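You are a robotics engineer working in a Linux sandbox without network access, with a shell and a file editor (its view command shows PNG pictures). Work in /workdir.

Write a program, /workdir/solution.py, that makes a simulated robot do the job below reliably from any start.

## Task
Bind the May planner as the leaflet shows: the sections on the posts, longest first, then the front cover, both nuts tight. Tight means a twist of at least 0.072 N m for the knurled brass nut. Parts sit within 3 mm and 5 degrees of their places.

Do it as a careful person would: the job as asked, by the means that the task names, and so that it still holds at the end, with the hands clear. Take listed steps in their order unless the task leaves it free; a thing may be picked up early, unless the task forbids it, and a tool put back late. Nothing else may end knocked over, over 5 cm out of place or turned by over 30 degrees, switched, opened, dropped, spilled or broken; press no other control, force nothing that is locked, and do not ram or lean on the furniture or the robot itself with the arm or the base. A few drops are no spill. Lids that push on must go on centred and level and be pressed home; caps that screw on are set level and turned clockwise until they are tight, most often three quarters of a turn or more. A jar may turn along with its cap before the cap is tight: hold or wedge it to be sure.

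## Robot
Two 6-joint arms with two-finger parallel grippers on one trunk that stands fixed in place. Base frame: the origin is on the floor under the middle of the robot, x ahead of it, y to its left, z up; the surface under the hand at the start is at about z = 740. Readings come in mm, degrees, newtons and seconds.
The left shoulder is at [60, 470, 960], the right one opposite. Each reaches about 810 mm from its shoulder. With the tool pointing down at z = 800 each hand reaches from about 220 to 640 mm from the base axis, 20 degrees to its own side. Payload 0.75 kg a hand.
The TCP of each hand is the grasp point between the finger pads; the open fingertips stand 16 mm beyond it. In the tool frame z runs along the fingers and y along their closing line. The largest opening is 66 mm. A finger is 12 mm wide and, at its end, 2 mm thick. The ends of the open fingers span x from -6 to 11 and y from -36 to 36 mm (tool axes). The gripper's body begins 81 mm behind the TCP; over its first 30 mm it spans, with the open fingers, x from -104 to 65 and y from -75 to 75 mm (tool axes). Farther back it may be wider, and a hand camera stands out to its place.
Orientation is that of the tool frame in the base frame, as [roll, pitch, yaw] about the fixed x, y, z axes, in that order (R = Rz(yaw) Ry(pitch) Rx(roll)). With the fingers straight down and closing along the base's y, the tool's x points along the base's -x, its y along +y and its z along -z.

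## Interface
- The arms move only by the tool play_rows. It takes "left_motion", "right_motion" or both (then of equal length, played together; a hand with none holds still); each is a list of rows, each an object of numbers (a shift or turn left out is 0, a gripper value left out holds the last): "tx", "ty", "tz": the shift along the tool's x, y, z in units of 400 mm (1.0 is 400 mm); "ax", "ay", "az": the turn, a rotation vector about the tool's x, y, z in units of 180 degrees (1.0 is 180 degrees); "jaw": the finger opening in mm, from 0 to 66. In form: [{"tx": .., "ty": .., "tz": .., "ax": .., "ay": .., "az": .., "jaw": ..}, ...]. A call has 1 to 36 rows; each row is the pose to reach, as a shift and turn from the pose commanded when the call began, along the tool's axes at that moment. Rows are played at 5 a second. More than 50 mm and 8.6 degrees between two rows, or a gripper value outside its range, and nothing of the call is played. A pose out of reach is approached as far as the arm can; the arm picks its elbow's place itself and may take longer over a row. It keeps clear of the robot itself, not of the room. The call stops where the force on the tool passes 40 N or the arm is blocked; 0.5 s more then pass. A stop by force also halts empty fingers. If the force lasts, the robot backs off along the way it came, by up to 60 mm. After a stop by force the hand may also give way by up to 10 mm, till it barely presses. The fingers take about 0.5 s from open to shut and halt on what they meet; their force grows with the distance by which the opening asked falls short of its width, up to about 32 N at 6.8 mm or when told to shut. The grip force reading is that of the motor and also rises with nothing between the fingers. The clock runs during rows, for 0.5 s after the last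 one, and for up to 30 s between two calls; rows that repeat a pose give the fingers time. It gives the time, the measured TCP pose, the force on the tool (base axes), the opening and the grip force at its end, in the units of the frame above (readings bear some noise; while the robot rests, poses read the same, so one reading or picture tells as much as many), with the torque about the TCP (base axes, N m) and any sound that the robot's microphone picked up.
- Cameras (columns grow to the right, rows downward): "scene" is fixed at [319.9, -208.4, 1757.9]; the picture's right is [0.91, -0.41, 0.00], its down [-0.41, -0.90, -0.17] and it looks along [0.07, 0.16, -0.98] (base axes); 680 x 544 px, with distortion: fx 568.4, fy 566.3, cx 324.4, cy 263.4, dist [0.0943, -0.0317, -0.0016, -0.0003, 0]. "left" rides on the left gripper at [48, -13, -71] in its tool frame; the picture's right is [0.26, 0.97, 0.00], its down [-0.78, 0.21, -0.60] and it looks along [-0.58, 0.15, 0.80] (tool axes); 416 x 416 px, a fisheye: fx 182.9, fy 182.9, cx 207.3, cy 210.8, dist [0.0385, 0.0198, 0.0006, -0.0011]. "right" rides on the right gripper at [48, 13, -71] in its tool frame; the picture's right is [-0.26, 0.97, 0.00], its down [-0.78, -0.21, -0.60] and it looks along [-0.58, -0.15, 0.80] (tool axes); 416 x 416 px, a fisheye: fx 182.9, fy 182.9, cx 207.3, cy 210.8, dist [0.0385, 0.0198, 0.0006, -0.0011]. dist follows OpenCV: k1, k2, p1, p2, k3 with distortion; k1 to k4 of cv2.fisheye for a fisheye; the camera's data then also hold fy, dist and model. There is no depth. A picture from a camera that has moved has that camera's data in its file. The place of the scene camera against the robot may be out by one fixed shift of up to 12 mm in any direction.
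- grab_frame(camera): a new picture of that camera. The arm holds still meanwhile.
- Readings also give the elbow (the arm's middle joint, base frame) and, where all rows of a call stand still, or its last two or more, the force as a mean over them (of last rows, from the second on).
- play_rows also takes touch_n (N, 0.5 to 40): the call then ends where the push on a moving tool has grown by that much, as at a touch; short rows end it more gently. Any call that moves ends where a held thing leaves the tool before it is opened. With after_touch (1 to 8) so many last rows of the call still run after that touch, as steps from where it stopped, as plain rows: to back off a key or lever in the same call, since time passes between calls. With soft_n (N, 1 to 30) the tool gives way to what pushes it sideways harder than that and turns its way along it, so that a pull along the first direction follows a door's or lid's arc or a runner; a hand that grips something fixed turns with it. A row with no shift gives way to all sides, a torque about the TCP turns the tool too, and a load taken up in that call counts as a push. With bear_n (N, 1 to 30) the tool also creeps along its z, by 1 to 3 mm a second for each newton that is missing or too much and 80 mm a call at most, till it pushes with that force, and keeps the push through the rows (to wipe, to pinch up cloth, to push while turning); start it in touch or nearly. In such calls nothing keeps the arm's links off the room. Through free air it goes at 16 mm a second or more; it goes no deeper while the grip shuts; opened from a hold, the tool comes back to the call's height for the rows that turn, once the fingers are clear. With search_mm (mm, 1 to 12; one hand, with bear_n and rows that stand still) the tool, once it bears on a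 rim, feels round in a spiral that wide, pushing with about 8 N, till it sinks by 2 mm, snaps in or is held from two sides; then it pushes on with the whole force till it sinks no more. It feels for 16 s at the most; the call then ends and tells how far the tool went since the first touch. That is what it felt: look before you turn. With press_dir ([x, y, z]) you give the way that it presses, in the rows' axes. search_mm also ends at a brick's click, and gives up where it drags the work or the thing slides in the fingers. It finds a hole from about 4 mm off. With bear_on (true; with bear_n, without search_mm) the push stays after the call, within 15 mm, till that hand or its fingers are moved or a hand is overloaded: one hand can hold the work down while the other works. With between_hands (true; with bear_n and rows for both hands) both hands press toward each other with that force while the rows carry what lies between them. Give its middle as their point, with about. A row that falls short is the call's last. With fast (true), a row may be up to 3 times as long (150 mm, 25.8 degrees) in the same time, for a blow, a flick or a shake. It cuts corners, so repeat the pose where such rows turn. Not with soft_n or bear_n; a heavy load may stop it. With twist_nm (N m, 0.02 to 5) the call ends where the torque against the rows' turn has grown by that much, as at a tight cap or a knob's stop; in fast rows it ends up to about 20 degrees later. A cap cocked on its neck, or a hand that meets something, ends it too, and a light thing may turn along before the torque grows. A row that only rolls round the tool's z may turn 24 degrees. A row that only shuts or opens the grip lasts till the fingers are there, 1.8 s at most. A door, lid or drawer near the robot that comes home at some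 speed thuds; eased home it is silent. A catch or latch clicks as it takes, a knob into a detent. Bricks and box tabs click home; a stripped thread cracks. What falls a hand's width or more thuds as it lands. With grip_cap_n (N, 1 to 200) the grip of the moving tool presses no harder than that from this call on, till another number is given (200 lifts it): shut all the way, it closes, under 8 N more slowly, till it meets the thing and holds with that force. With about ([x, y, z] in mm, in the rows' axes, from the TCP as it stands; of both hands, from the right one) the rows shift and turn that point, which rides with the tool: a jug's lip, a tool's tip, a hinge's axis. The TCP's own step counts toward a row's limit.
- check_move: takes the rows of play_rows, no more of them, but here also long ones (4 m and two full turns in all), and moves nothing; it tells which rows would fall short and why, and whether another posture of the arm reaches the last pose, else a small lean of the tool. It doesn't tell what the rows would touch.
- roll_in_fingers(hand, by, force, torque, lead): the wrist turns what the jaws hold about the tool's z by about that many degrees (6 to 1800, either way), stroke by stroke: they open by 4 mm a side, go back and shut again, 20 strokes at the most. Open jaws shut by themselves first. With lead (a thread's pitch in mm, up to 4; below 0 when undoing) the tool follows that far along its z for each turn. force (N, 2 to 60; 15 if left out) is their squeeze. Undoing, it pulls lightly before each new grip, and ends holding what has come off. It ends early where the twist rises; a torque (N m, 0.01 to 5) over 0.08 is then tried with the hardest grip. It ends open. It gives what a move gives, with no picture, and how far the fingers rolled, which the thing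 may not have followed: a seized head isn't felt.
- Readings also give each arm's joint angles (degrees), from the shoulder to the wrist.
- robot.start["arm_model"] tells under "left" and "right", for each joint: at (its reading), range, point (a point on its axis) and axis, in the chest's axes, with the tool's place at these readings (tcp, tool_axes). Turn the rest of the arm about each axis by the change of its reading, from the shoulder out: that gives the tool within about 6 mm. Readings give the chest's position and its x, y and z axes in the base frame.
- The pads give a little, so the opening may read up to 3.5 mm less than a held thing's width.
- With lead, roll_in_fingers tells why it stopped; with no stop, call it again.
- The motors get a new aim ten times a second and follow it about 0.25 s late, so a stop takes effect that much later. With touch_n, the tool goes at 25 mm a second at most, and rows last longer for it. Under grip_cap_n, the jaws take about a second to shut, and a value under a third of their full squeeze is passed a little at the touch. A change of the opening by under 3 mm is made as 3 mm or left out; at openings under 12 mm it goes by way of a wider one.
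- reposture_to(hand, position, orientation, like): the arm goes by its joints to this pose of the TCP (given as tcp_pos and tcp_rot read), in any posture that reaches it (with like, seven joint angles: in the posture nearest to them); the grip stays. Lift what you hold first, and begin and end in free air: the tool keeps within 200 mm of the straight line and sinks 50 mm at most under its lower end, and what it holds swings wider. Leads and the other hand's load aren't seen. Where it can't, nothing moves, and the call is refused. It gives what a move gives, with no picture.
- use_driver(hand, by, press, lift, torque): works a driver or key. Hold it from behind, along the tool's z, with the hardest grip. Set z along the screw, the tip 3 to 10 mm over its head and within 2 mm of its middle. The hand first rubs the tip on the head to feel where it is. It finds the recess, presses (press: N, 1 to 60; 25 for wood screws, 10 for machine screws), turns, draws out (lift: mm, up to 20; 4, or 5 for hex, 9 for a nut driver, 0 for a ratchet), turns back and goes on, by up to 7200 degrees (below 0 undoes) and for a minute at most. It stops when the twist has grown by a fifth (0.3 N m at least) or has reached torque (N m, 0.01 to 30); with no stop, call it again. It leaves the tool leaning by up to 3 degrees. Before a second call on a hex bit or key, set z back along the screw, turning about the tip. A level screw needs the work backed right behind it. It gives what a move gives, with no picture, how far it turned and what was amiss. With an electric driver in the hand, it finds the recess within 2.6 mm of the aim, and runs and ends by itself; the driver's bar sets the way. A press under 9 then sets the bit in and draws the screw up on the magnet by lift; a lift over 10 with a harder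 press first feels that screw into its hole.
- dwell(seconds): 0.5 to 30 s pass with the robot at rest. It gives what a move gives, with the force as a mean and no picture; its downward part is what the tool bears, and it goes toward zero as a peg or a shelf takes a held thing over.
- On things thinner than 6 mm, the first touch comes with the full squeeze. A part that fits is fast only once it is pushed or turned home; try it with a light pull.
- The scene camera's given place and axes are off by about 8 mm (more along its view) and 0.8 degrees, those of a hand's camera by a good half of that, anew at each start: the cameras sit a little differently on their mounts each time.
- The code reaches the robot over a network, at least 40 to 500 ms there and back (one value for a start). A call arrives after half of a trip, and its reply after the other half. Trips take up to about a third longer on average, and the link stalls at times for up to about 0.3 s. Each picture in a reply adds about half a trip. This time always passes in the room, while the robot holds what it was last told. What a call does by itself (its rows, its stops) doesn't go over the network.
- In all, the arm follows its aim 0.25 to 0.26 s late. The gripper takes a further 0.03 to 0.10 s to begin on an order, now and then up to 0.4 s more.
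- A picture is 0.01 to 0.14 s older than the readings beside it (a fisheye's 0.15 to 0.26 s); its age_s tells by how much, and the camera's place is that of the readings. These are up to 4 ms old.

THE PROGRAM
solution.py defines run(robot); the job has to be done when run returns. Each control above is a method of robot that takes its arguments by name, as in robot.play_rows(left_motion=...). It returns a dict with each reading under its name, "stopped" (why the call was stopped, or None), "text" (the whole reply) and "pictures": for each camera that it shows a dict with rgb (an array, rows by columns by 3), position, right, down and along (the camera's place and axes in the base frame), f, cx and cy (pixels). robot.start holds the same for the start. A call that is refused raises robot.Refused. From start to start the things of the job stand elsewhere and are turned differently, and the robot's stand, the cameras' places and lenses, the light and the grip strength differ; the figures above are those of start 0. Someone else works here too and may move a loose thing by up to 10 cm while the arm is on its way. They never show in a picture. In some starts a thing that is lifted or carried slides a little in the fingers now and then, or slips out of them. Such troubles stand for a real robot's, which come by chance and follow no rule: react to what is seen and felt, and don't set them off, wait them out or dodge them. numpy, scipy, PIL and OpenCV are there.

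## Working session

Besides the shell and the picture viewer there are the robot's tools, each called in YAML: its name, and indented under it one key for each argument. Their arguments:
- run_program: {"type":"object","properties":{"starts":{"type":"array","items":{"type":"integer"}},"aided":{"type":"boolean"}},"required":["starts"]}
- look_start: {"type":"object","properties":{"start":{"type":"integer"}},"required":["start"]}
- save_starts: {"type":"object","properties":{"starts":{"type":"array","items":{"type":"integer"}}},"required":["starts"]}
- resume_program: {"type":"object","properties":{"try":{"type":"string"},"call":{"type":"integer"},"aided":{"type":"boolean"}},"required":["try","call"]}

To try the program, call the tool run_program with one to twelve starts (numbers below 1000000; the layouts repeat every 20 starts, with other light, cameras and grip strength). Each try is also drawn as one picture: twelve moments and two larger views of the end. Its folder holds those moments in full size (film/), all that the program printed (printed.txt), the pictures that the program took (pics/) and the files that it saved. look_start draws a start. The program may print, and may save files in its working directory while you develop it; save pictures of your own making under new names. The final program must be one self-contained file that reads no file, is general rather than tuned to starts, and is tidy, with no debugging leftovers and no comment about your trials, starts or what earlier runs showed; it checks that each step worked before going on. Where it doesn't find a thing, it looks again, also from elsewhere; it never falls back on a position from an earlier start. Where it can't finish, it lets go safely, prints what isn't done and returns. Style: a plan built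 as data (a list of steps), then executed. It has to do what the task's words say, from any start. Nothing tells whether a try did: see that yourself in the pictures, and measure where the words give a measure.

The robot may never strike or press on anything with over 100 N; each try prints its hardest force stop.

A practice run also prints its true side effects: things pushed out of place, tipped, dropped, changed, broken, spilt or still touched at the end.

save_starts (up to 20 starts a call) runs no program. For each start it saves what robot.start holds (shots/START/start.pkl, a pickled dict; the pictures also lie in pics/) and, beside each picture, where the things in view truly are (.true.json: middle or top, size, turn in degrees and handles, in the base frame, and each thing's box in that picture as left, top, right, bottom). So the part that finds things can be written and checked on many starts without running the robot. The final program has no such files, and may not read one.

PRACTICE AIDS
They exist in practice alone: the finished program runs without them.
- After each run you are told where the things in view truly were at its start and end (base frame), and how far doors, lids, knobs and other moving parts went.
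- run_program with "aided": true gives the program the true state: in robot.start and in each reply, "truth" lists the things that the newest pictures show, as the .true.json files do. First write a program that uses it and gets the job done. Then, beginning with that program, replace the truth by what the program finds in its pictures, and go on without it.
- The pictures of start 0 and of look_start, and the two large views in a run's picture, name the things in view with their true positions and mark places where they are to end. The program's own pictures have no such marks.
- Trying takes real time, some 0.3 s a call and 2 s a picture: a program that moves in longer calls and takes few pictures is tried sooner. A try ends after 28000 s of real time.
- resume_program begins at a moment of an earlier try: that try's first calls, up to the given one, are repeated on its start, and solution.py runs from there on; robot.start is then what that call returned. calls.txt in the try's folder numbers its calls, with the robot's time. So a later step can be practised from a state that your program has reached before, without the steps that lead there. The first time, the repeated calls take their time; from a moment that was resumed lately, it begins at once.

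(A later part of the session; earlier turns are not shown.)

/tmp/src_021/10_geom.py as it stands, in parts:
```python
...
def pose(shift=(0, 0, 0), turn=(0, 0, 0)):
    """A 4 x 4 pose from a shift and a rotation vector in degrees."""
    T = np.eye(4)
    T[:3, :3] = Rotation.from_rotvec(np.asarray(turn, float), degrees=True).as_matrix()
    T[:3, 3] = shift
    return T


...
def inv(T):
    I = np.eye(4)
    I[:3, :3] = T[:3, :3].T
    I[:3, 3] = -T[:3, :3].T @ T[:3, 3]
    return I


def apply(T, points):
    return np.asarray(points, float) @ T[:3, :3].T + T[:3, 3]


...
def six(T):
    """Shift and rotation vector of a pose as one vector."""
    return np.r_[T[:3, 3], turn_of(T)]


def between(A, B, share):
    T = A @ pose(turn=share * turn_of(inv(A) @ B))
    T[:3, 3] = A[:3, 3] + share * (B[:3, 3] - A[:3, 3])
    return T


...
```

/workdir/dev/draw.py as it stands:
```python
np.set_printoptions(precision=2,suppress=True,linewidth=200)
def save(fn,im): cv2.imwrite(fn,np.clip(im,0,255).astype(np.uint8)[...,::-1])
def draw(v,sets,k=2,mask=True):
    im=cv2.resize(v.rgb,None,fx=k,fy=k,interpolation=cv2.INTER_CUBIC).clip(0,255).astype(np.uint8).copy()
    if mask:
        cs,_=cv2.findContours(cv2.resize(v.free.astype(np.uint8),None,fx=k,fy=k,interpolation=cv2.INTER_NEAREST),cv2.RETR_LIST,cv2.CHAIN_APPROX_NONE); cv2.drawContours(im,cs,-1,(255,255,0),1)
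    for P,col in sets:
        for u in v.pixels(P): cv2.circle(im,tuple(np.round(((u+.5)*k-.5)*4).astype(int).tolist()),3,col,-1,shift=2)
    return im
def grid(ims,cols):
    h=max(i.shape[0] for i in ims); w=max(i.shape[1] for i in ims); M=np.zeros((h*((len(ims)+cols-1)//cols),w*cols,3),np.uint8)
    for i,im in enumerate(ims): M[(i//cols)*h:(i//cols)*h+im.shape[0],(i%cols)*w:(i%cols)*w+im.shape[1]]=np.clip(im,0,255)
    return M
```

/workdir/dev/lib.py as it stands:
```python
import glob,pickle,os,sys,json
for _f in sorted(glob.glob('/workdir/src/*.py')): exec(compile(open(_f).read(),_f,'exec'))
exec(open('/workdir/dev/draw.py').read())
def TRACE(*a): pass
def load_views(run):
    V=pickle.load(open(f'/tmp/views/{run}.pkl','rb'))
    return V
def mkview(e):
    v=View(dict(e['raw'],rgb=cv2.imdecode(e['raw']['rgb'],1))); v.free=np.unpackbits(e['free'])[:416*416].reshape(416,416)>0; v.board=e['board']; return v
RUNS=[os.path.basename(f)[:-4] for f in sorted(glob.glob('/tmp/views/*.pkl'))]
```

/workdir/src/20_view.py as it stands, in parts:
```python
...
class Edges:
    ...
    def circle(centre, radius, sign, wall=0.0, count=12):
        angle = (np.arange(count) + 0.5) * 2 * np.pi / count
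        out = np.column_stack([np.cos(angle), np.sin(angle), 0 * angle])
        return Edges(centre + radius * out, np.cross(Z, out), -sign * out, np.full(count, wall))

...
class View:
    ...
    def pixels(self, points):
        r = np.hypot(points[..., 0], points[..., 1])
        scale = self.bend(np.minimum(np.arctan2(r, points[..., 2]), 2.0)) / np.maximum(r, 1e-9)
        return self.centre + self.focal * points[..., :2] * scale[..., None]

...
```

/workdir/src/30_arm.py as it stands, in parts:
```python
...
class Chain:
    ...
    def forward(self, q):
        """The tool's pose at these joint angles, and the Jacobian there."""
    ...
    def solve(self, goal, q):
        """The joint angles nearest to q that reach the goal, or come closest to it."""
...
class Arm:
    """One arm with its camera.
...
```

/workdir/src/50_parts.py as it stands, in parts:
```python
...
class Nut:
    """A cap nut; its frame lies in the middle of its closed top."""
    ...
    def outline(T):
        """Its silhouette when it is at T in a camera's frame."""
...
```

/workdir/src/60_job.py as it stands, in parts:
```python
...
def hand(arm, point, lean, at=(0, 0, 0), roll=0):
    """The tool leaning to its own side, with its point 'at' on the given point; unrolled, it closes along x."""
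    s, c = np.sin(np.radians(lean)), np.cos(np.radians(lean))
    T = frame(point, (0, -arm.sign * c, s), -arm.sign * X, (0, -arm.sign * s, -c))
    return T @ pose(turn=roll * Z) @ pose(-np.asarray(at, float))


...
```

View /tmp/m.png

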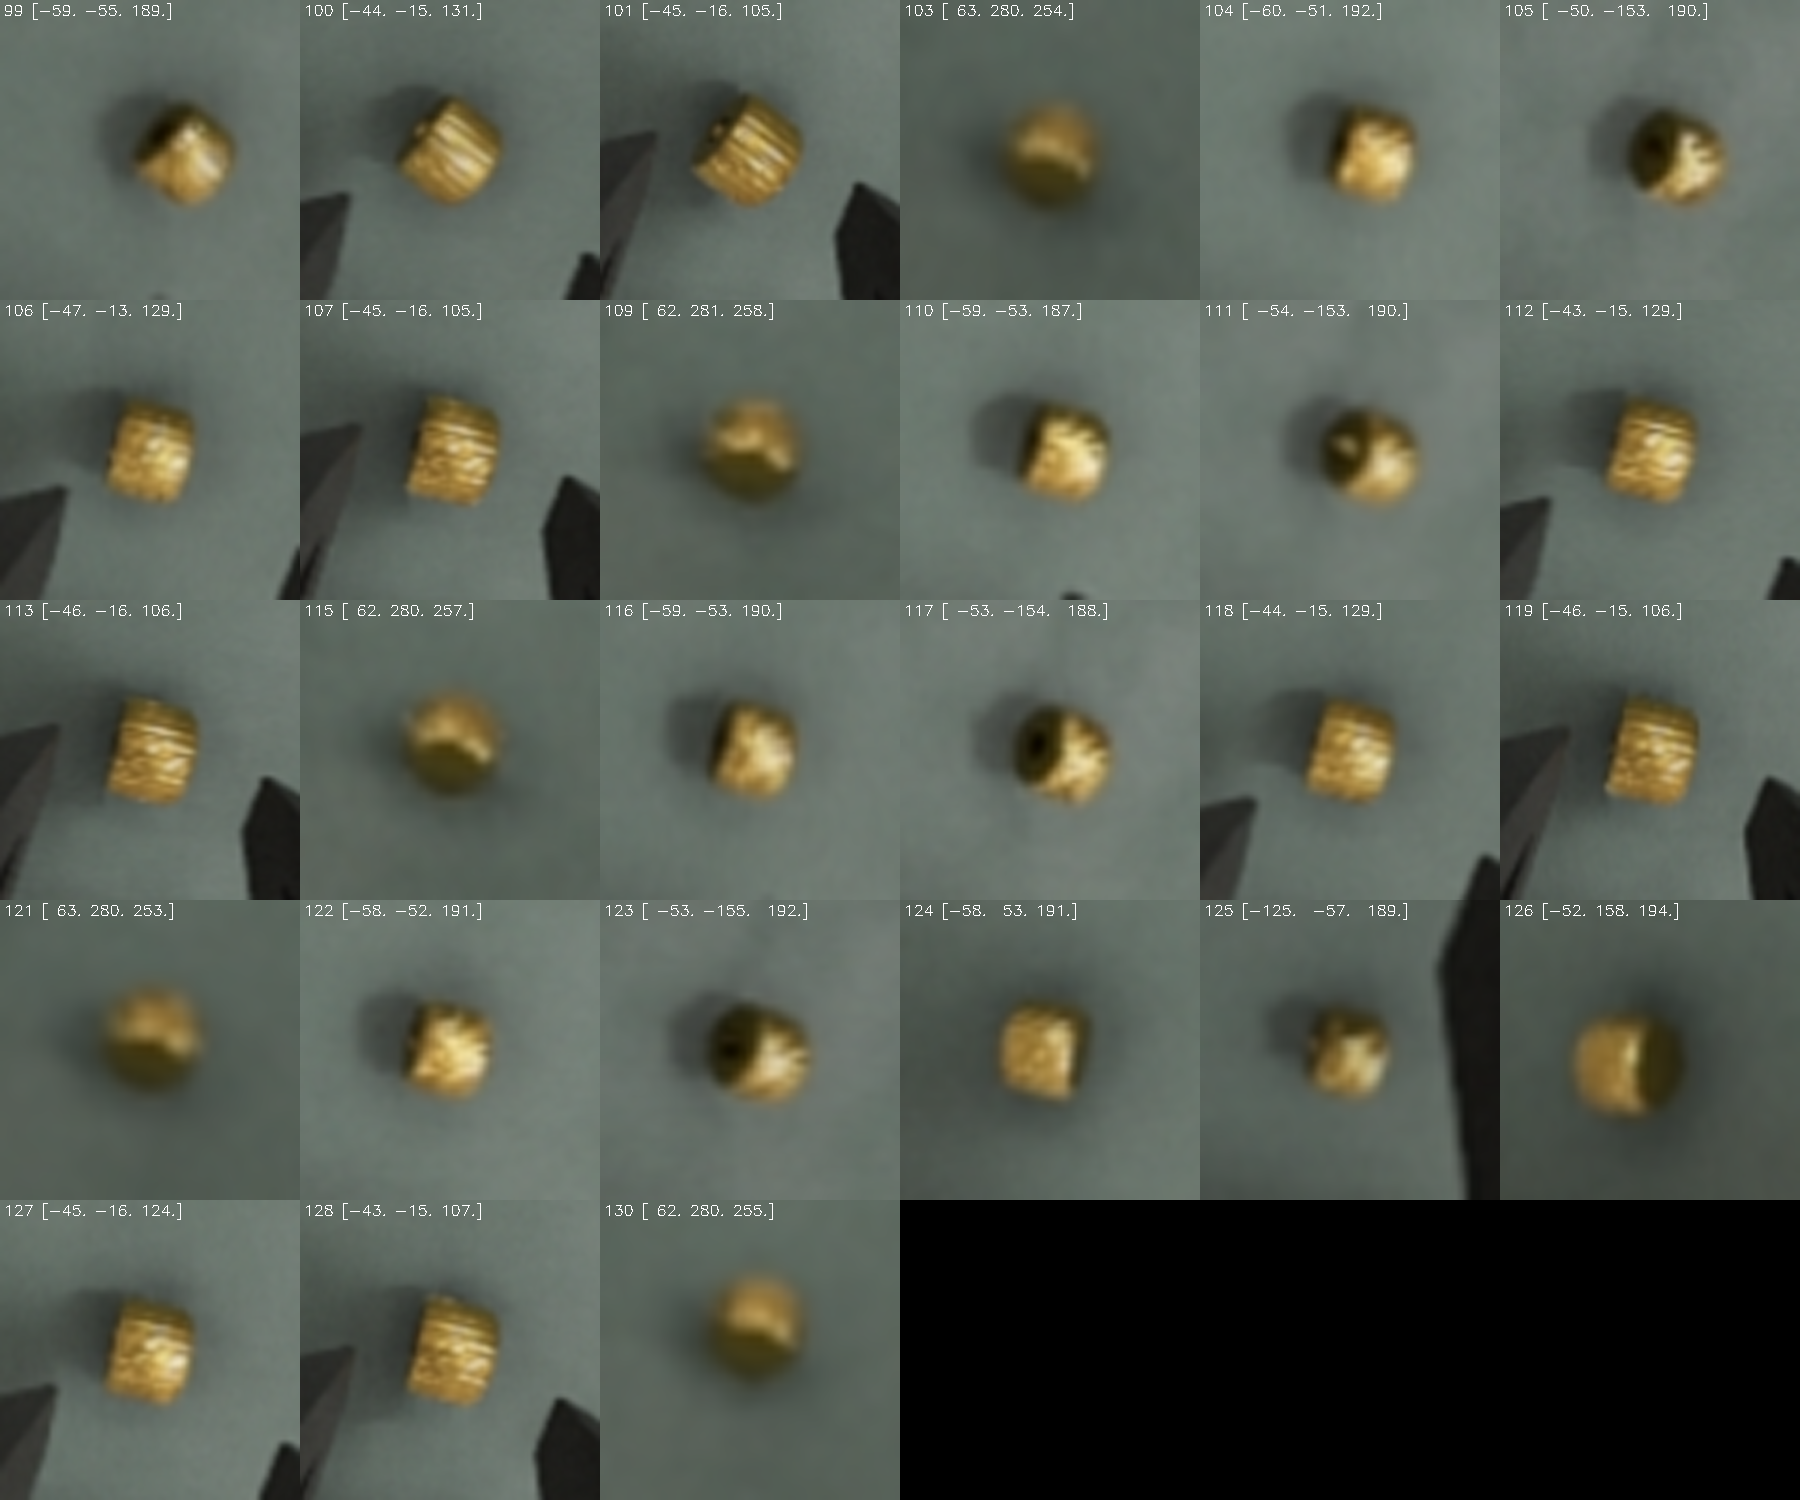

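```bash
cd /workdir; cat > /tmp/t6.py <<'EOF'
exec(open('/workdir/dev/lib.py').read())
st=pickle.load(open('shots/0/start.pkl','rb'))
class R: start=st
arm=Arm(R,'left')
print(np.degrees(arm.chain.limits).T, arm.rolled)
B=pose((395,75,749))
def sol(T):
    q=arm.q.copy()
    base=B@hand(arm,(-70,150,60),0); q=arm.chain.solve(base,q)
    for s in np.linspace(0,1,8): q=arm.chain.solve(between(base,T,s),q)
    m=six(inv(T)@arm.chain.forward(q)[0]); return np.degrees(q).round(0),np.linalg.norm(m[:3]).round(0),np.linalg.norm(m[3:]).round(0)
for place in ((-75,150),(-75,60),(-90,100)):
  for az in (0,40,-45,180):
    print(place,az)
    for lean in (-45,-30,0,32):
        T=B@pose((*place,6),az*Z)@hand(arm,(0,0,0),lean,(2,0,10)); print('    ',lean,*sol(T))
EOF
python /tmp/t6.py
```

```text
[[-175. -104.    2. -175. -105. -175.]
 [ 175.   70.  178.  175.  126.  175.]] -51.46007598105714
(-75, 150) 0
     -45 [ 56.  47.  88. -23.  85. 157.] 0.0 0.0
     -30 [ 53.  38.  99. -19.  68. 154.] 0.0 0.0
     0 [ 43.  25. 119.   0.  36. 133.] 0.0 0.0
     32 [ 27.  24. 133.  78.  29.  45.] 0.0 0.0
(-75, 150) 40
     -45 [ 45.  52.  78.  -3.  95. 175.] 0.0 1.0
     -30 [ 45.  41.  92.  -3.  76. 175.] 0.0 1.0
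     0 [ 43.  25. 119.   0.  36. 173.] 0.0 0.0
     32 [ 40.  21. 143. 161.  16.  10.] 0.0 0.0
(-75, 150) -45
     -45 [ 66.  37. 112. -49.  61. 147.] 0.0 0.0
     -30 [ 60.  31. 116. -40.  49. 135.] 0.0 0.0
     0 [ 43.  25. 119.   0.  36.  88.] 0.0 0.0
     32 [ 26.  32. 114.  39.  53.  41.] 0.0 0.0
(-75, 150) 180
     -45 [ 21.  29. 135.  94.  42. 175.] 0.0 27.0
     -30 [ 29.  23. 133.  73.  27. 175.] 0.0 56.0
     0 [ 43.  25. 119.   0.  36. 175.] 0.0 138.0
     32 [ 55.  38. 101. -22.  66. 175.] 0.0 162.0
(-75, 60) 0
     -45 [ 62.  60.  61. -20. 100. 155.] 0.0 0.0
     -30 [ 59.  49.  77. -15.  81. 155.] 0.0 0.0
     0 [ 52.  33. 103.   0.  44. 142.] 0.0 0.0
     32 [ 41.  29. 122.  75.  25.  62.] 0.0 0.0
(-75, 60) 40
     -45 [ 52.  66.  49.   1. 110. 175.] 0.0 7.0
     -30 [ 52.  52.  70.   1.  88. 175.] 0.0 6.0
     0 [ 52.  33. 103.   0.  44. 175.] 0.0 7.0
     32 [ 53.  26. 129.  13.  -7. 170.] 0.0 0.0
(-75, 60) -45
     -45 [ 70.  47.  90. -42.  72. 139.] 0.0 0.0
     -30 [ 65.  40.  95. -33.  60. 131.] 0.0 0.0
     0 [ 52.  33. 102.   0.  44.  97.] 0.0 0.0
     32 [ 37.  38. 102.  41.  53.  53.] 0.0 0.0
(-75, 60) 180
     -45 [ 36.  32. 126. 102.  36. 175.] 0.0 36.0
     -30 [ 42.  28. 121.  68.  24. 175.] 0.0 75.0
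     0 [ 52.  33. 102.   0.  45. 175.] 0.0 147.0
     32 [ 61.  49.  78. -18.  79. 175.] 0.0 162.0
(-90, 100) 0
     -45 [ 61.  52.  77. -20.  91. 158.] 0.0 0.0
     -30 [ 58.  43.  90. -16.  74. 156.] 0.0 0.0
     0 [ 50.  28. 113.   0.  39. 140.] 0.0 0.0
     32 [ 37.  25. 130.  82.  25.  50.] 0.0 0.0
(-90, 100) 40
     -45 [ 50.  57.  68.   0. 100. 175.] 0.0 5.0
     -30 [ 50.  45.  84.   0.  80. 175.] 0.0 5.0
     0 [ 50.  28. 113.   0.  39. 175.] 0.0 5.0
     32 [ 50.  22. 138. 175.  12.  -0.] 4.0 6.0
(-90, 100) -45
     -45 [ 71.  42. 102. -44.  67. 144.] 0.0 0.0
     -30 [ 65.  35. 107. -35.  55. 134.] 0.0 0.0
     0 [ 50.  28. 113.   0.  39.  95.] 0.0 0.0
     32 [ 34.  34. 111.  42.  51.  47.] 0.0 0.0
(-90, 100) 180
     -45 [ 31.  29. 134. 104.  38. 175.] 0.0 28.0
     -30 [ 38.  25. 129.  76.  24. 175.] 0.0 63.0
     0 [ 50.  28. 112.   0.  39. 175.] 0.0 145.0
     32 [ 60.  42.  92. -19.  72. 175.] 0.0 164.0
```

```bash
cd /workdir; cat > /tmp/t7.py <<'EOF'
exec(open('/workdir/dev/lib.py').read())
ims=[]
for run_ in [r for r in RUNS if r[:3]=='023']:
  for e in load_views(run_):
    nf=[f for f in e['fits'] if f[0]=='nutfit']
    if nf and e['jaw']<20 and (any(f[0]=='track' for f in e['fits']) or (run_[-2:],e['n']) in (('33',125),('34',91))):
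        v=mkview(e); T=nf[0][1]; uv=v.pixels(apply(T,(0,0,-6))); r=30
        c=cv2.getRectSubPix(v.rgb,(2*r,2*r),tuple(map(float,uv))); c=cv2.resize(c,(240,240),interpolation=cv2.INTER_CUBIC).clip(0,255).astype(np.uint8).copy()
        for p in v.pixels(apply(T,Nut.outline(T).point)): cv2.circle(c,tuple(np.round((p-uv+r)*4).astype(int).tolist()),1,(0,0,255),-1)
        cv2.putText(c,f"{run_[-2:]} {e['n']} {nf[0][2]} {(e['mount']@T)[0,3]:.1f}",(3,15),0,.5,(255,255,255)); ims.append(c)
save('/tmp/m.png',grid(ims,7))
EOF
python /tmp/t7.py
```

```text
(no output)
```

View /tmp/m.png

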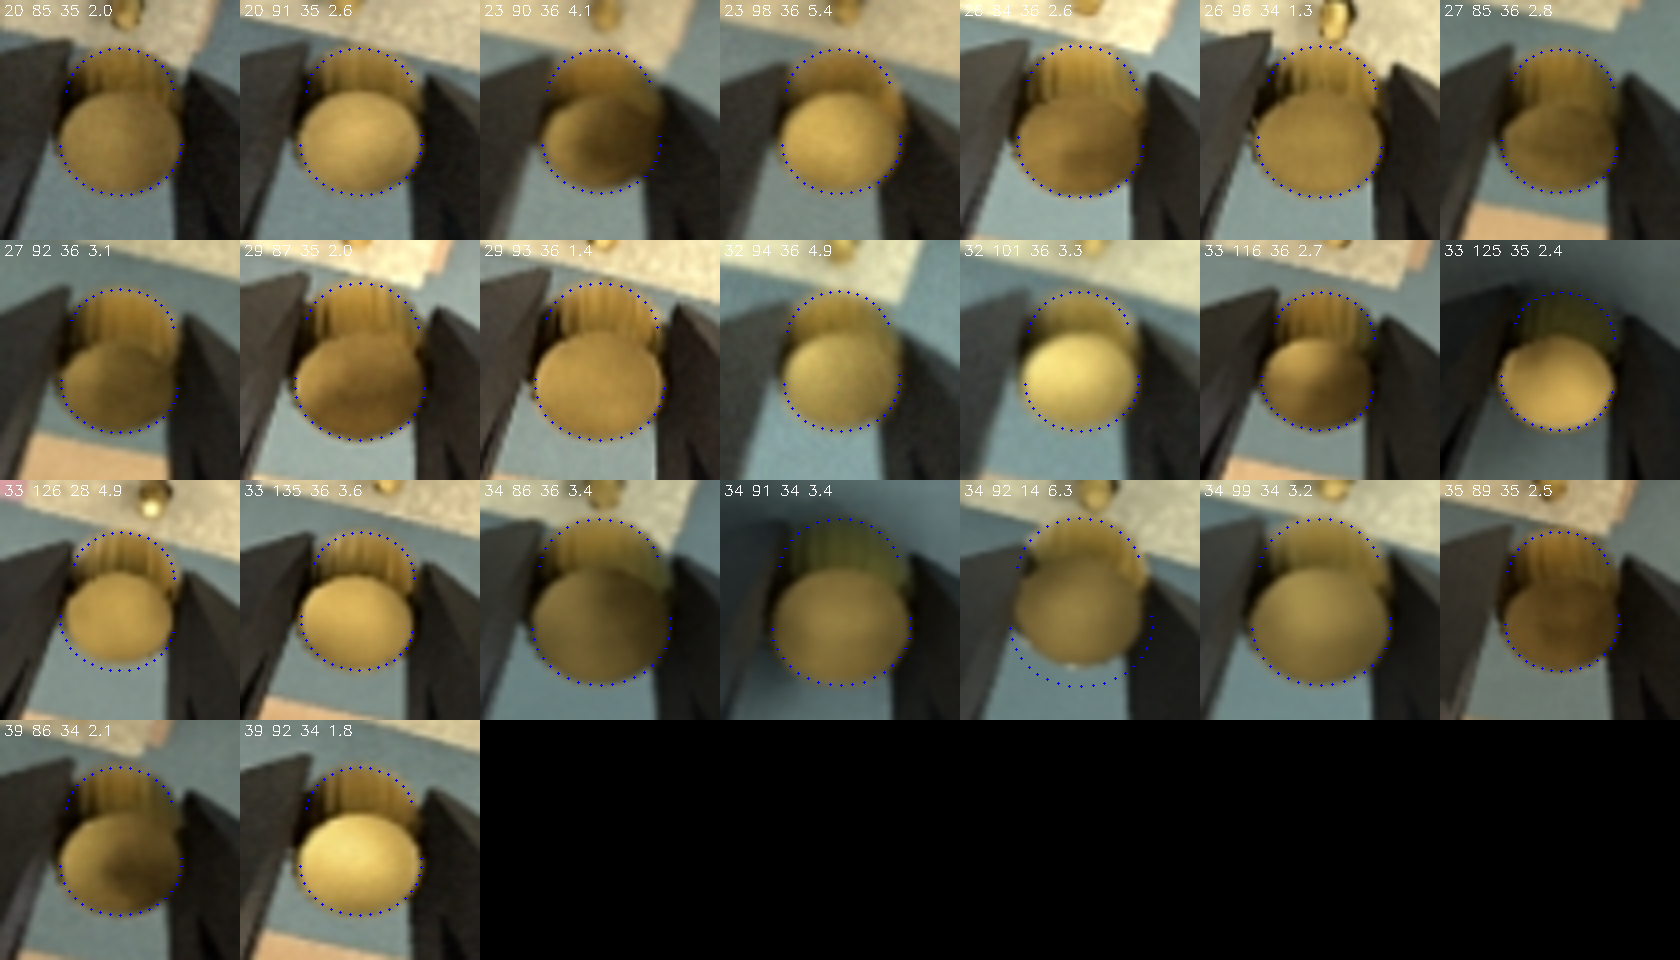

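```bash
cd /workdir && wc -l src/*.py && cat src/00_head.py src/10_geom.py src/20_view.py
```

```text
   66 src/00_head.py
   77 src/10_geom.py
  252 src/20_view.py
  225 src/30_arm.py
  161 src/40_board.py
  160 src/50_parts.py
  527 src/60_job.py
   38 src/90_run.py
 1506 total
import cv2
import numpy as np
from scipy.spatial import ConvexHull
from scipy.spatial.transform import Rotation

# The robot
JOINTS = [0, 1, 3, 4, 5, 6]
FRICTION = np.radians([0.25, 0.6, 0.3, 0.15, 0.1, 0.2])
SAG = np.radians([0, 0.9, 0.5, 0, 0.1, 0])
MOST_SAG = np.radians(3)
WRIST = 200
JOINT_STIFFNESS = 1.5e5  # N mm for a radian
MOST_ROWS, REST_ROWS, ROW_TURN, ROW_ROLL = 36, 3, 6.0, 20.0
FREE_PACE, CARRY_PACE, NEAR_PACE, FINE_PACE = 28.0, 18.0, 5.0, 1.5
OPEN, HARDEST_GRIP, TOUCH = 66, 200, 4
ATTEMPTS = 6
LENS_CIRCLE = 0.505
EDGE_NOISE = 0.35
FINGER_TIP = (3.4, 0, 16.3)
FINGER_OUTLINE = (  # from, to (y outward from the pad), the share that is used, the free side
    ((8.21, -0.04, 16.25), (-1.45, -0.04, 16.25), (0.25, 0.75), (0, 0, 1)),
    ((-1.45, -0.04, 16.25), (-25.91, 6.78, -50.76), (0.05, 0.9), (-1, 0, 0)),
    ((8.21, 2.09, 16.25), (16.99, 21.16, -27.48), (0.06, 0.75), (1, 1, 0)))
FINGER_SOLIDS = (
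    [(8.2, 0, 16.3), (-1.5, 0, 16.3), (8.2, 2.1, 16.3), (-1.5, 2.1, 16.3), (18, 5.5, -35), (18, 24, -35),
     (-27, 6.5, -53), (-27, 26, -53), (18, 7, -75), (18, 27, -75), (-20, 7, -75), (-20, 27, -75)],
    [(18, 6, -33), (18, 27, -33), (24, 6, -38), (24, 27, -38), (26, 6, -46), (26, 27, -46),
     (24, 6, -53), (24, 27, -53), (18, 6, -58), (18, 27, -58)])
PALM_SOLID = [(x, y, z) for x in (-104, 15) for y in (-75, 75) for z in (-70, -100)]

# The binding board, in its own frame: the origin is the middle of its top
TABLE_HEIGHT = 740
BOARD_SIZE = (330, 740, 9)
CRADLE_X, CRADLE_HALF_WIDTH, CRADLE_ENDS, CRADLE_TOP = 50, 35.8, (84, 108.3), 15
BACK_BOARD_LENGTH = 200
STACK_TOP, POST_TOP = 46, 53
POSTS = np.array([(68, 86, POST_TOP), (68, 12, POST_TOP)])

# The planner's parts; a leaf's frame lies on its top, in the middle of its punched end
LEAF_WIDTH = 55
HOLES, HOLE_RADIUS = ((18, -14), (18, -88)), 3
BETWEEN_HOLES = np.r_[np.mean(HOLES, 0), 0]
LEAF_REST, MOST_DROOP = 9, 16
NUT_RADIUS, NUT_RIM, NUT_HEIGHT = 8, 7.05, 12
COVER = "front cover"
TAB = 12
LEAVES = (  # name, length, thickness, hue of the tab
    ("blue section", 196, 4, -155), ("purple section", 184, 4, -72), ("orange section", 172, 4, 20),
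    ("yellow section", 160, 4, 49), ("green section", 148, 4, 93), ("red section", 136, 4, 3),
    ("pink section", 124, 4, -12), (COVER, 112, 3, None))

# How the job is done
LEAF_STATION, NUT_STATION = (395, -40), (395, 75)
SURVEY = (375, 175, 25)  # distance from the middle, height, lean
SEARCH = ((0, 375, 175), (0, 180, 150), (-90, 300, 130), (90, 300, 130), (0, 460, 150))
SLIDE_LEAN, SLIDE_SQUEEZE = 22, 30
LEAF_LEAN, LEAF_GRIP, LEAF_FORCE, TIP_BELOW = 18, 60, 18, 0.5
WIGGLES = (2, 3, 4, 5, 6, 6, 6, 6)
NUT_SEARCH = ((-50, 40), (-50, -60), (-50, 150), (-120, 40), (-50, 260), (-50, -140), (110, 120))
NUT_OPENING, NUT_FORCE, BEARING_FORCE = 30, 21, 5
NUT_AXIS = np.array([2, 0, FINGER_TIP[2]])  # where a carried nut's axis passes between the fingertips
ROLL_AXIS = FINGER_TIP[2] * np.array([0, 0, 1])
TURNING_HEIGHT, PITCH = STACK_TOP + 5.5, 0.8
STROKE, THREAD_TURN, MOST_TURN = 270, 2000, 4000
SLIP_TWIST, AMPLE_TWIST = 0.085, 0.13
CARRY_HEIGHT, LANE = 90, -35


# ---------------------------------------------------------------- geometry

X, Y, Z = np.eye(3)


def unit(v):
    return v / np.maximum(np.linalg.norm(v, axis=-1, keepdims=True), 1e-12)


def pose(shift=(0, 0, 0), turn=(0, 0, 0)):
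    """A 4 x 4 pose from a shift and a rotation vector in degrees."""
    T = np.eye(4)
    T[:3, :3] = Rotation.from_rotvec(np.asarray(turn, float), degrees=True).as_matrix()
    T[:3, 3] = shift
    return T


def frame(origin, x, y, z):
    """The pose nearest to the given origin and axes."""
    u, _, vt = np.linalg.svd(np.column_stack([x, y, z]))
    T = pose(origin)
    T[:3, :3] = u @ vt
    return T


def inv(T):
    I = np.eye(4)
    I[:3, :3] = T[:3, :3].T
    I[:3, 3] = -T[:3, :3].T @ T[:3, 3]
    return I


def apply(T, points):
    return np.asarray(points, float) @ T[:3, :3].T + T[:3, 3]


def raised(T, height):
    return pose(height * Z) @ T


def turn_of(T):
    return Rotation.from_matrix(T[:3, :3]).as_rotvec(degrees=True)


def six(T):
    """Shift and rotation vector of a pose as one vector."""
    return np.r_[T[:3, 3], turn_of(T)]


def between(A, B, share):
    T = A @ pose(turn=share * turn_of(inv(A) @ B))
    T[:3, 3] = A[:3, 3] + share * (B[:3, 3] - A[:3, 3])
    return T


def heading(T):
    return np.degrees(np.arctan2(T[1, 0] - T[0, 1], T[0, 0] + T[1, 1]))


def tilt(T):
    return np.degrees(np.arccos(np.clip(abs(T[2, 2]), 0, 1)))


def wrap(angle, period=360.0):
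    return (angle + period / 2) % period - period / 2


def spread(*sigmas):
    """A covariance from standard deviations."""
    return np.diag(np.square(np.array(sigmas, float)))


def lattice(*spans):
    """All shifts on a grid; each span is (half width, step) along one axis."""
    return np.stack(np.meshgrid(*[np.arange(-half, half + 0.01, step) for half, step in spans]), -1).reshape(-1, 3)


# ---------------------------------------------------------------- pictures

def greenness(rgb):
    return (rgb[..., 1] - rgb[..., 0]) / (rgb[..., 1] + rgb[..., 0] + 10)


def yellowness(rgb):
    return (rgb[..., 0] + rgb[..., 1] - 2 * rgb[..., 2]) / (rgb.sum(-1) + 30)


class Edges:
    """Sample points on a body's outline.

    Each has its place, the way along the edge, the way toward the brighter side and the
    height of the wall that drops from it (0 where only the outline can be seen). The channel
    tells what brighter means: lighter, or more like wood or brass, which shadows don't mimic.
    """

    def __init__(self, point=(), along=(), bright=(), wall=(), channel="light"):
        self.point, self.along, self.bright = (np.reshape(a, (-1, 3)) for a in (point, along, bright))
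        self.wall, self.channel = np.asarray(wall, float), channel

    @staticmethod
    def line(a, b, bright, wall=0.0, step=3.0):
        a, b = np.asarray(a, float), np.asarray(b, float)
        n = max(2, int(np.linalg.norm(b - a) / step))
        point = a + ((np.arange(n) + 0.5) / n)[:, None] * (b - a)
        return Edges(point, np.tile(unit(b - a), (n, 1)), np.tile(bright, (n, 1)), np.full(n, wall))

    @staticmethod
    def rectangle(x0, x1, y0, y1, z=0.0, wall=0.0, step=3.0, sign=1):
        m = 1.5
        return (Edges.line((x0, y0 + m, z), (x0, y1 - m, z), sign * X, wall, step)
                + Edges.line((x1, y0 + m, z), (x1, y1 - m, z), -sign * X, wall, step)
                + Edges.line((x0 + m, y0, z), (x1 - m, y0, z), sign * Y, wall, step)
                + Edges.line((x0 + m, y1, z), (x1 - m, y1, z), -sign * Y, wall, step))

    @staticmethod
    def circle(centre, radius, sign, wall=0.0, count=12):
        angle = (np.arange(count) + 0.5) * 2 * np.pi / count
        out = np.column_stack([np.cos(angle), np.sin(angle), 0 * angle])
        return Edges(centre + radius * out, np.cross(Z, out), -sign * out, np.full(count, wall))

    def __add__(self, other):
        return Edges(*(np.concatenate([getattr(self, k), getattr(other, k)])
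                       for k in ("point", "along", "bright", "wall")), self.channel)

    def __getitem__(self, pick):
        return Edges(self.point[pick], self.along[pick], self.bright[pick], self.wall[pick], self.channel)

    def __len__(self):
        return len(self.wall)

    def moved(self, T):
        R = T[:3, :3].T
        return Edges(apply(T, self.point), self.along @ R, self.bright @ R, self.wall, self.channel)


class Box:
    """A solid that hides what lies behind it."""

    def __init__(self, low, high, T=None):
        self.low, self.high = np.asarray(low, float), np.asarray(high, float)
        self.T = np.eye(4) if T is None else T

    def moved(self, T):
        return Box(self.low, self.high, T @ self.T)

    def hides(self, eye, points, margin):
        I = inv(self.T)
        eye = apply(I, eye)
        ray = apply(I, points) - eye
        ray[abs(ray) < 1e-9] = 1e-9
        grow = np.array([margin, margin, 0])
        a, b = (self.low - grow - eye) / ray, (self.high + grow - eye) / ray
        enter, leave = np.minimum(a, b).max(-1), np.maximum(a, b).min(-1)
        return (enter < leave) & (leave > 0) & ((1 - enter) * np.linalg.norm(ray, axis=-1) > 0.5)


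class Fit:
    """A body's pose in the camera's frame, with the evidence for it."""

    def __init__(self, T, cov, used, seen, rms):
        self.T, self.cov, self.used, self.seen, self.rms = T, cov, used, seen, rms
        self.share = used / max(seen, 1)
        self.sigma = np.sqrt(np.diag(cov))


class View:
    """One picture of a hand's fisheye camera."""

    def __init__(self, picture):
        self.rgb = np.asarray(picture["rgb"], np.float32)
        self.focal = np.array([picture["f"], picture["fy"]], float)
        self.centre = np.array([picture["cx"], picture["cy"]], float)
        self.dist = np.asarray(picture["dist"], float)
        self.read = frame(picture["position"], picture["right"], picture["down"], picture["along"])
        smooth = cv2.GaussianBlur(self.rgb, (0, 0), 0.6)
        self.channels = {"light": smooth.max(2), "grey": smooth.mean(2), "brass": smooth @ np.float32((1, 1, -2)) + 20,
                         "wood": smooth[..., 0] - 0.9 * smooth[..., 2] + 40}
        height, width = self.rgb.shape[:2]
        v, u = np.mgrid[:height, :width]
        self.lens = ((np.hypot(u - self.centre[0], v - self.centre[1]) < LENS_CIRCLE * width)
                     & (np.minimum(u, width - 1 - u) > 2) & (np.minimum(v, height - 1 - v) > 2))
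        self.free = self.lens.copy()

    def bend(self, theta):
        k, t2 = self.dist, theta * theta
        return theta * (1 + t2 * (k[0] + t2 * (k[1] + t2 * (k[2] + t2 * k[3]))))

    def pixels(self, points):
        r = np.hypot(points[..., 0], points[..., 1])
        scale = self.bend(np.minimum(np.arctan2(r, points[..., 2]), 2.0)) / np.maximum(r, 1e-9)
        return self.centre + self.focal * points[..., :2] * scale[..., None]

    def rays(self, uv):
        m = (np.asarray(uv, float) - self.centre) / self.focal
        r = np.maximum(np.linalg.norm(m, axis=-1), 1e-9)
        table = np.linspace(0, 2, 800)
        theta = np.interp(r, self.bend(table), table)
        return np.concatenate([m * (np.sin(theta) / r)[..., None], np.cos(theta)[..., None]], -1)

    @staticmethod
    def sample(image, uv):
        grid = np.asarray(uv, np.float32).reshape(-1, 2)
        count = len(grid)
        grid = np.concatenate([grid, np.zeros((256 - count % 256, 2), np.float32)]).reshape(-1, 256, 2)
        if image.dtype == bool:
            out = cv2.remap(image.astype(np.uint8), grid, None, cv2.INTER_NEAREST) > 0
        else:
            out = cv2.remap(image, grid, None, cv2.INTER_CUBIC)
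        return out.reshape((-1,) + image.shape[2:])[:count].reshape(np.shape(uv)[:-1] + image.shape[2:])

    def visible(self, points, solids=(), margin=1.5):
        """Which points (camera frame) are in the picture and hidden by no finger or solid."""
        seen = self.sample(self.free, self.pixels(points))
        for solid in solids:
            seen &= ~solid.hides(np.zeros(3), points, margin)
        return seen

    def top_down(self, T, low, high, z, step=1.0):
        """The picture laid on the plane z of a body; rows run along its x, columns along its y."""
        x, y = np.meshgrid(np.arange(low[0], high[0], step), np.arange(low[1], high[1], step), indexing="ij")
        points = np.stack([x, y, np.full_like(x, z)], -1)
        uv = self.pixels(apply(T, points))
        return points, np.maximum(self.sample(self.rgb, uv), 0), self.sample(self.free, uv)

    def across(self, edges):
        """The samples' pixels and the direction from there to the brighter side."""
        uv = self.pixels(edges.point)
        normal = unit(self.pixels(edges.point + 0.1 * edges.along) - uv)[:, ::-1] * [-1, 1]
        return uv, normal * np.sign(((self.pixels(edges.point + 0.1 * edges.bright) - uv) * normal).sum(1))[:, None]

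    def find_edges(self, edges, reach):
        """For each sample (camera frame), the nearest strong edge across it in the picture."""
        uv, normal = self.across(edges)
        tangent = normal[:, ::-1] * [-1, 1]
        offset = np.arange(-reach - 1.5, reach + 1.6, 0.25)
        grid = uv[:, None] + offset[None, :, None] * normal[:, None]
        image = self.channels[edges.channel]
        profile = sum(self.sample(image, grid + s * tangent[:, None]) for s in (-1, 0, 1)) / 3
        rise = profile[:, 8:] - profile[:, :-8]
        level = (profile[:, 8:] + profile[:, :-8]) / 2
        offset = offset[4:-4]
        peak = (rise[:, 1:-1] >= rise[:, :-2]) & (rise[:, 1:-1] > rise[:, 2:])
        peak &= rise[:, 1:-1] > 9 + 0.07 * level[:, 1:-1]
        if reach > 4:
            peak &= self.sample(self.free, grid[:, 5:-5])
        score = peak * np.sqrt(abs(rise[:, 1:-1])) * np.exp(-0.5 * (offset[1:-1] / reach) ** 2)
        k, i = np.arange(len(uv)), score.argmax(1) + 1
        before, top, after = rise[k, i - 1], rise[k, i], rise[k, i + 1]
        shift = offset[i] + 0.125 * (before - after) / np.minimum(before - 2 * top + after, -1e-6)
        return uv + np.clip(shift, -reach, reach)[:, None] * normal, normal, score.max(1) > 0

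    def fit(self, T, edges, doubt, reaches=(8, 5, 3, 2), solids=(), pivot=(0, 0, 0), noise=EDGE_NOISE):
        """Lay a body's edges on the picture.

        T is the guess of its pose in the camera's frame and doubt the covariance of that guess
        (mm, degrees; along the body's axes, about the pivot).
        """
        T = T @ pose(pivot)
        edges = edges.moved(pose(-np.asarray(pivot, float)))
        prior = np.linalg.inv(doubt)
        x, cov, used, seen, rms = np.zeros(6), doubt, 0, 0, np.inf
        for reach in reaches:
            now = T @ pose(x[:3], x[3:])
            shown = edges[self.visible(apply(now, edges.point), solids)]
            if len(shown) < 6:
                used = 0
                break
            eye = inv(now)[:3, 3]
            wall = shown.wall * (((eye - shown.point) * shown.bright).sum(1) < 0)
            shown.point = shown.point - 0.5 * wall[:, None] * Z
            found, normal, hit = self.find_edges(shown.moved(now), reach)

            def miss(v, points=shown.point):
                return ((self.pixels(apply(T @ pose(v[:3], v[3:]), points)) - found) * normal).sum(1)

            blur = np.hypot(noise, 1.5 * (miss(x, shown.point + 0.5 * wall[:, None] * Z) - miss(x)))
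            for _ in range(4):
                r = miss(x)
                J = np.column_stack([(miss(x + 0.01 * e) - r) / 0.01 for e in np.eye(6)])
                width = np.hypot(blur, 0.12 * reach if reach > 2 else 0)
                w = hit / width ** 2 / (1 + (r / (1.5 * width)) ** 2) ** (1 if reach > 3 else 2)
                H = J.T @ (J * w[:, None]) + prior
                x = x - np.linalg.solve(H, J.T @ (w * r) + prior @ x)
            r, sharp = miss(x), blur < 1.0
            good = hit & sharp & (abs(r) < 2.5 * blur)
            cov, used, seen = np.linalg.inv(H), int(good.sum()), int(sharp.sum())
            rms = float(np.sqrt(np.mean(r[good] ** 2))) if used else np.inf
        return Fit(T @ pose(x[:3], x[3:]) @ pose(-np.asarray(pivot, float)), cov, used, seen, rms)

    def fit_wide(self, T, edges, doubt, solids=(), pivot=(0, 0, 0), tries=60):
        """Like fit, for a rough guess: first the best of many poses around it is picked."""
        random = np.random.default_rng(0)
        pivot = np.asarray(pivot, float)
        thin = edges[::max(1, len(edges) // 250)]
        ranked = []
        for v in np.vstack([np.zeros(6), 0.8 * random.multivariate_normal(np.zeros(6), doubt, tries)]):
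            guess = T @ pose(pivot) @ pose(v[:3], v[3:]) @ pose(-pivot)
            shown = thin.moved(guess)
            shown = shown[self.visible(shown.point, solids)]
            if len(shown) > 6:
                ranked.append((self.find_edges(shown, 5)[2].sum() - 0.3 * len(shown), guess))
        ranked.sort(key=lambda entry: -entry[0])
        fits = [self.fit(guess, edges, doubt, (14, 9, 6, 4, 3, 2, 2), solids, pivot)
                for guess in [T] + [guess for _, guess in ranked[:4]]]
        return max(fits, key=lambda f: f.used * f.share)

    def best_shift(self, T, edges, shifts):
        """T, moved by that one of the shifts (body axes) at which the edges show most contrast."""
        uv = self.pixels(apply(T, edges.point + shifts[:, None]))
        across = 2 * self.across(edges.moved(T))[1]
        image = self.channels[edges.channel]
        bright, dark = self.sample(image, uv + across), self.sample(image, uv - across)
        contrast = np.clip((bright - dark) / (bright + dark + 20), -0.2, 0.4)
        return T @ pose(shifts[(contrast * self.sample(self.free, uv)).sum(1).argmax()])

    def mask_hand(self, tool, jaw):
        """Mark what the fingers and the gripper's body hide; tool is its pose in the camera's frame."""
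        hidden = np.zeros(self.lens.shape, np.uint8)
        solids = [np.array(part) * (1, side, 1) + (0, side * jaw / 2, 0)
                  for side in (-1, 1) for part in FINGER_SOLIDS] + [np.array(PALM_SOLID)]
        share = np.linspace(0, 1, 12)[:, None]
        for corners in solids:
            for face in ConvexHull(corners).simplices:
                a, b, c = corners[face]
                rim = np.vstack([a + share * (b - a), b + share * (c - b), c + share * (a - c)])
                cv2.fillPoly(hidden, [np.round(self.pixels(apply(tool, rim))).astype(np.int32)], 1)
        self.free = self.lens & (cv2.dilate(hidden, np.ones((3, 3)), iterations=3) == 0)
```

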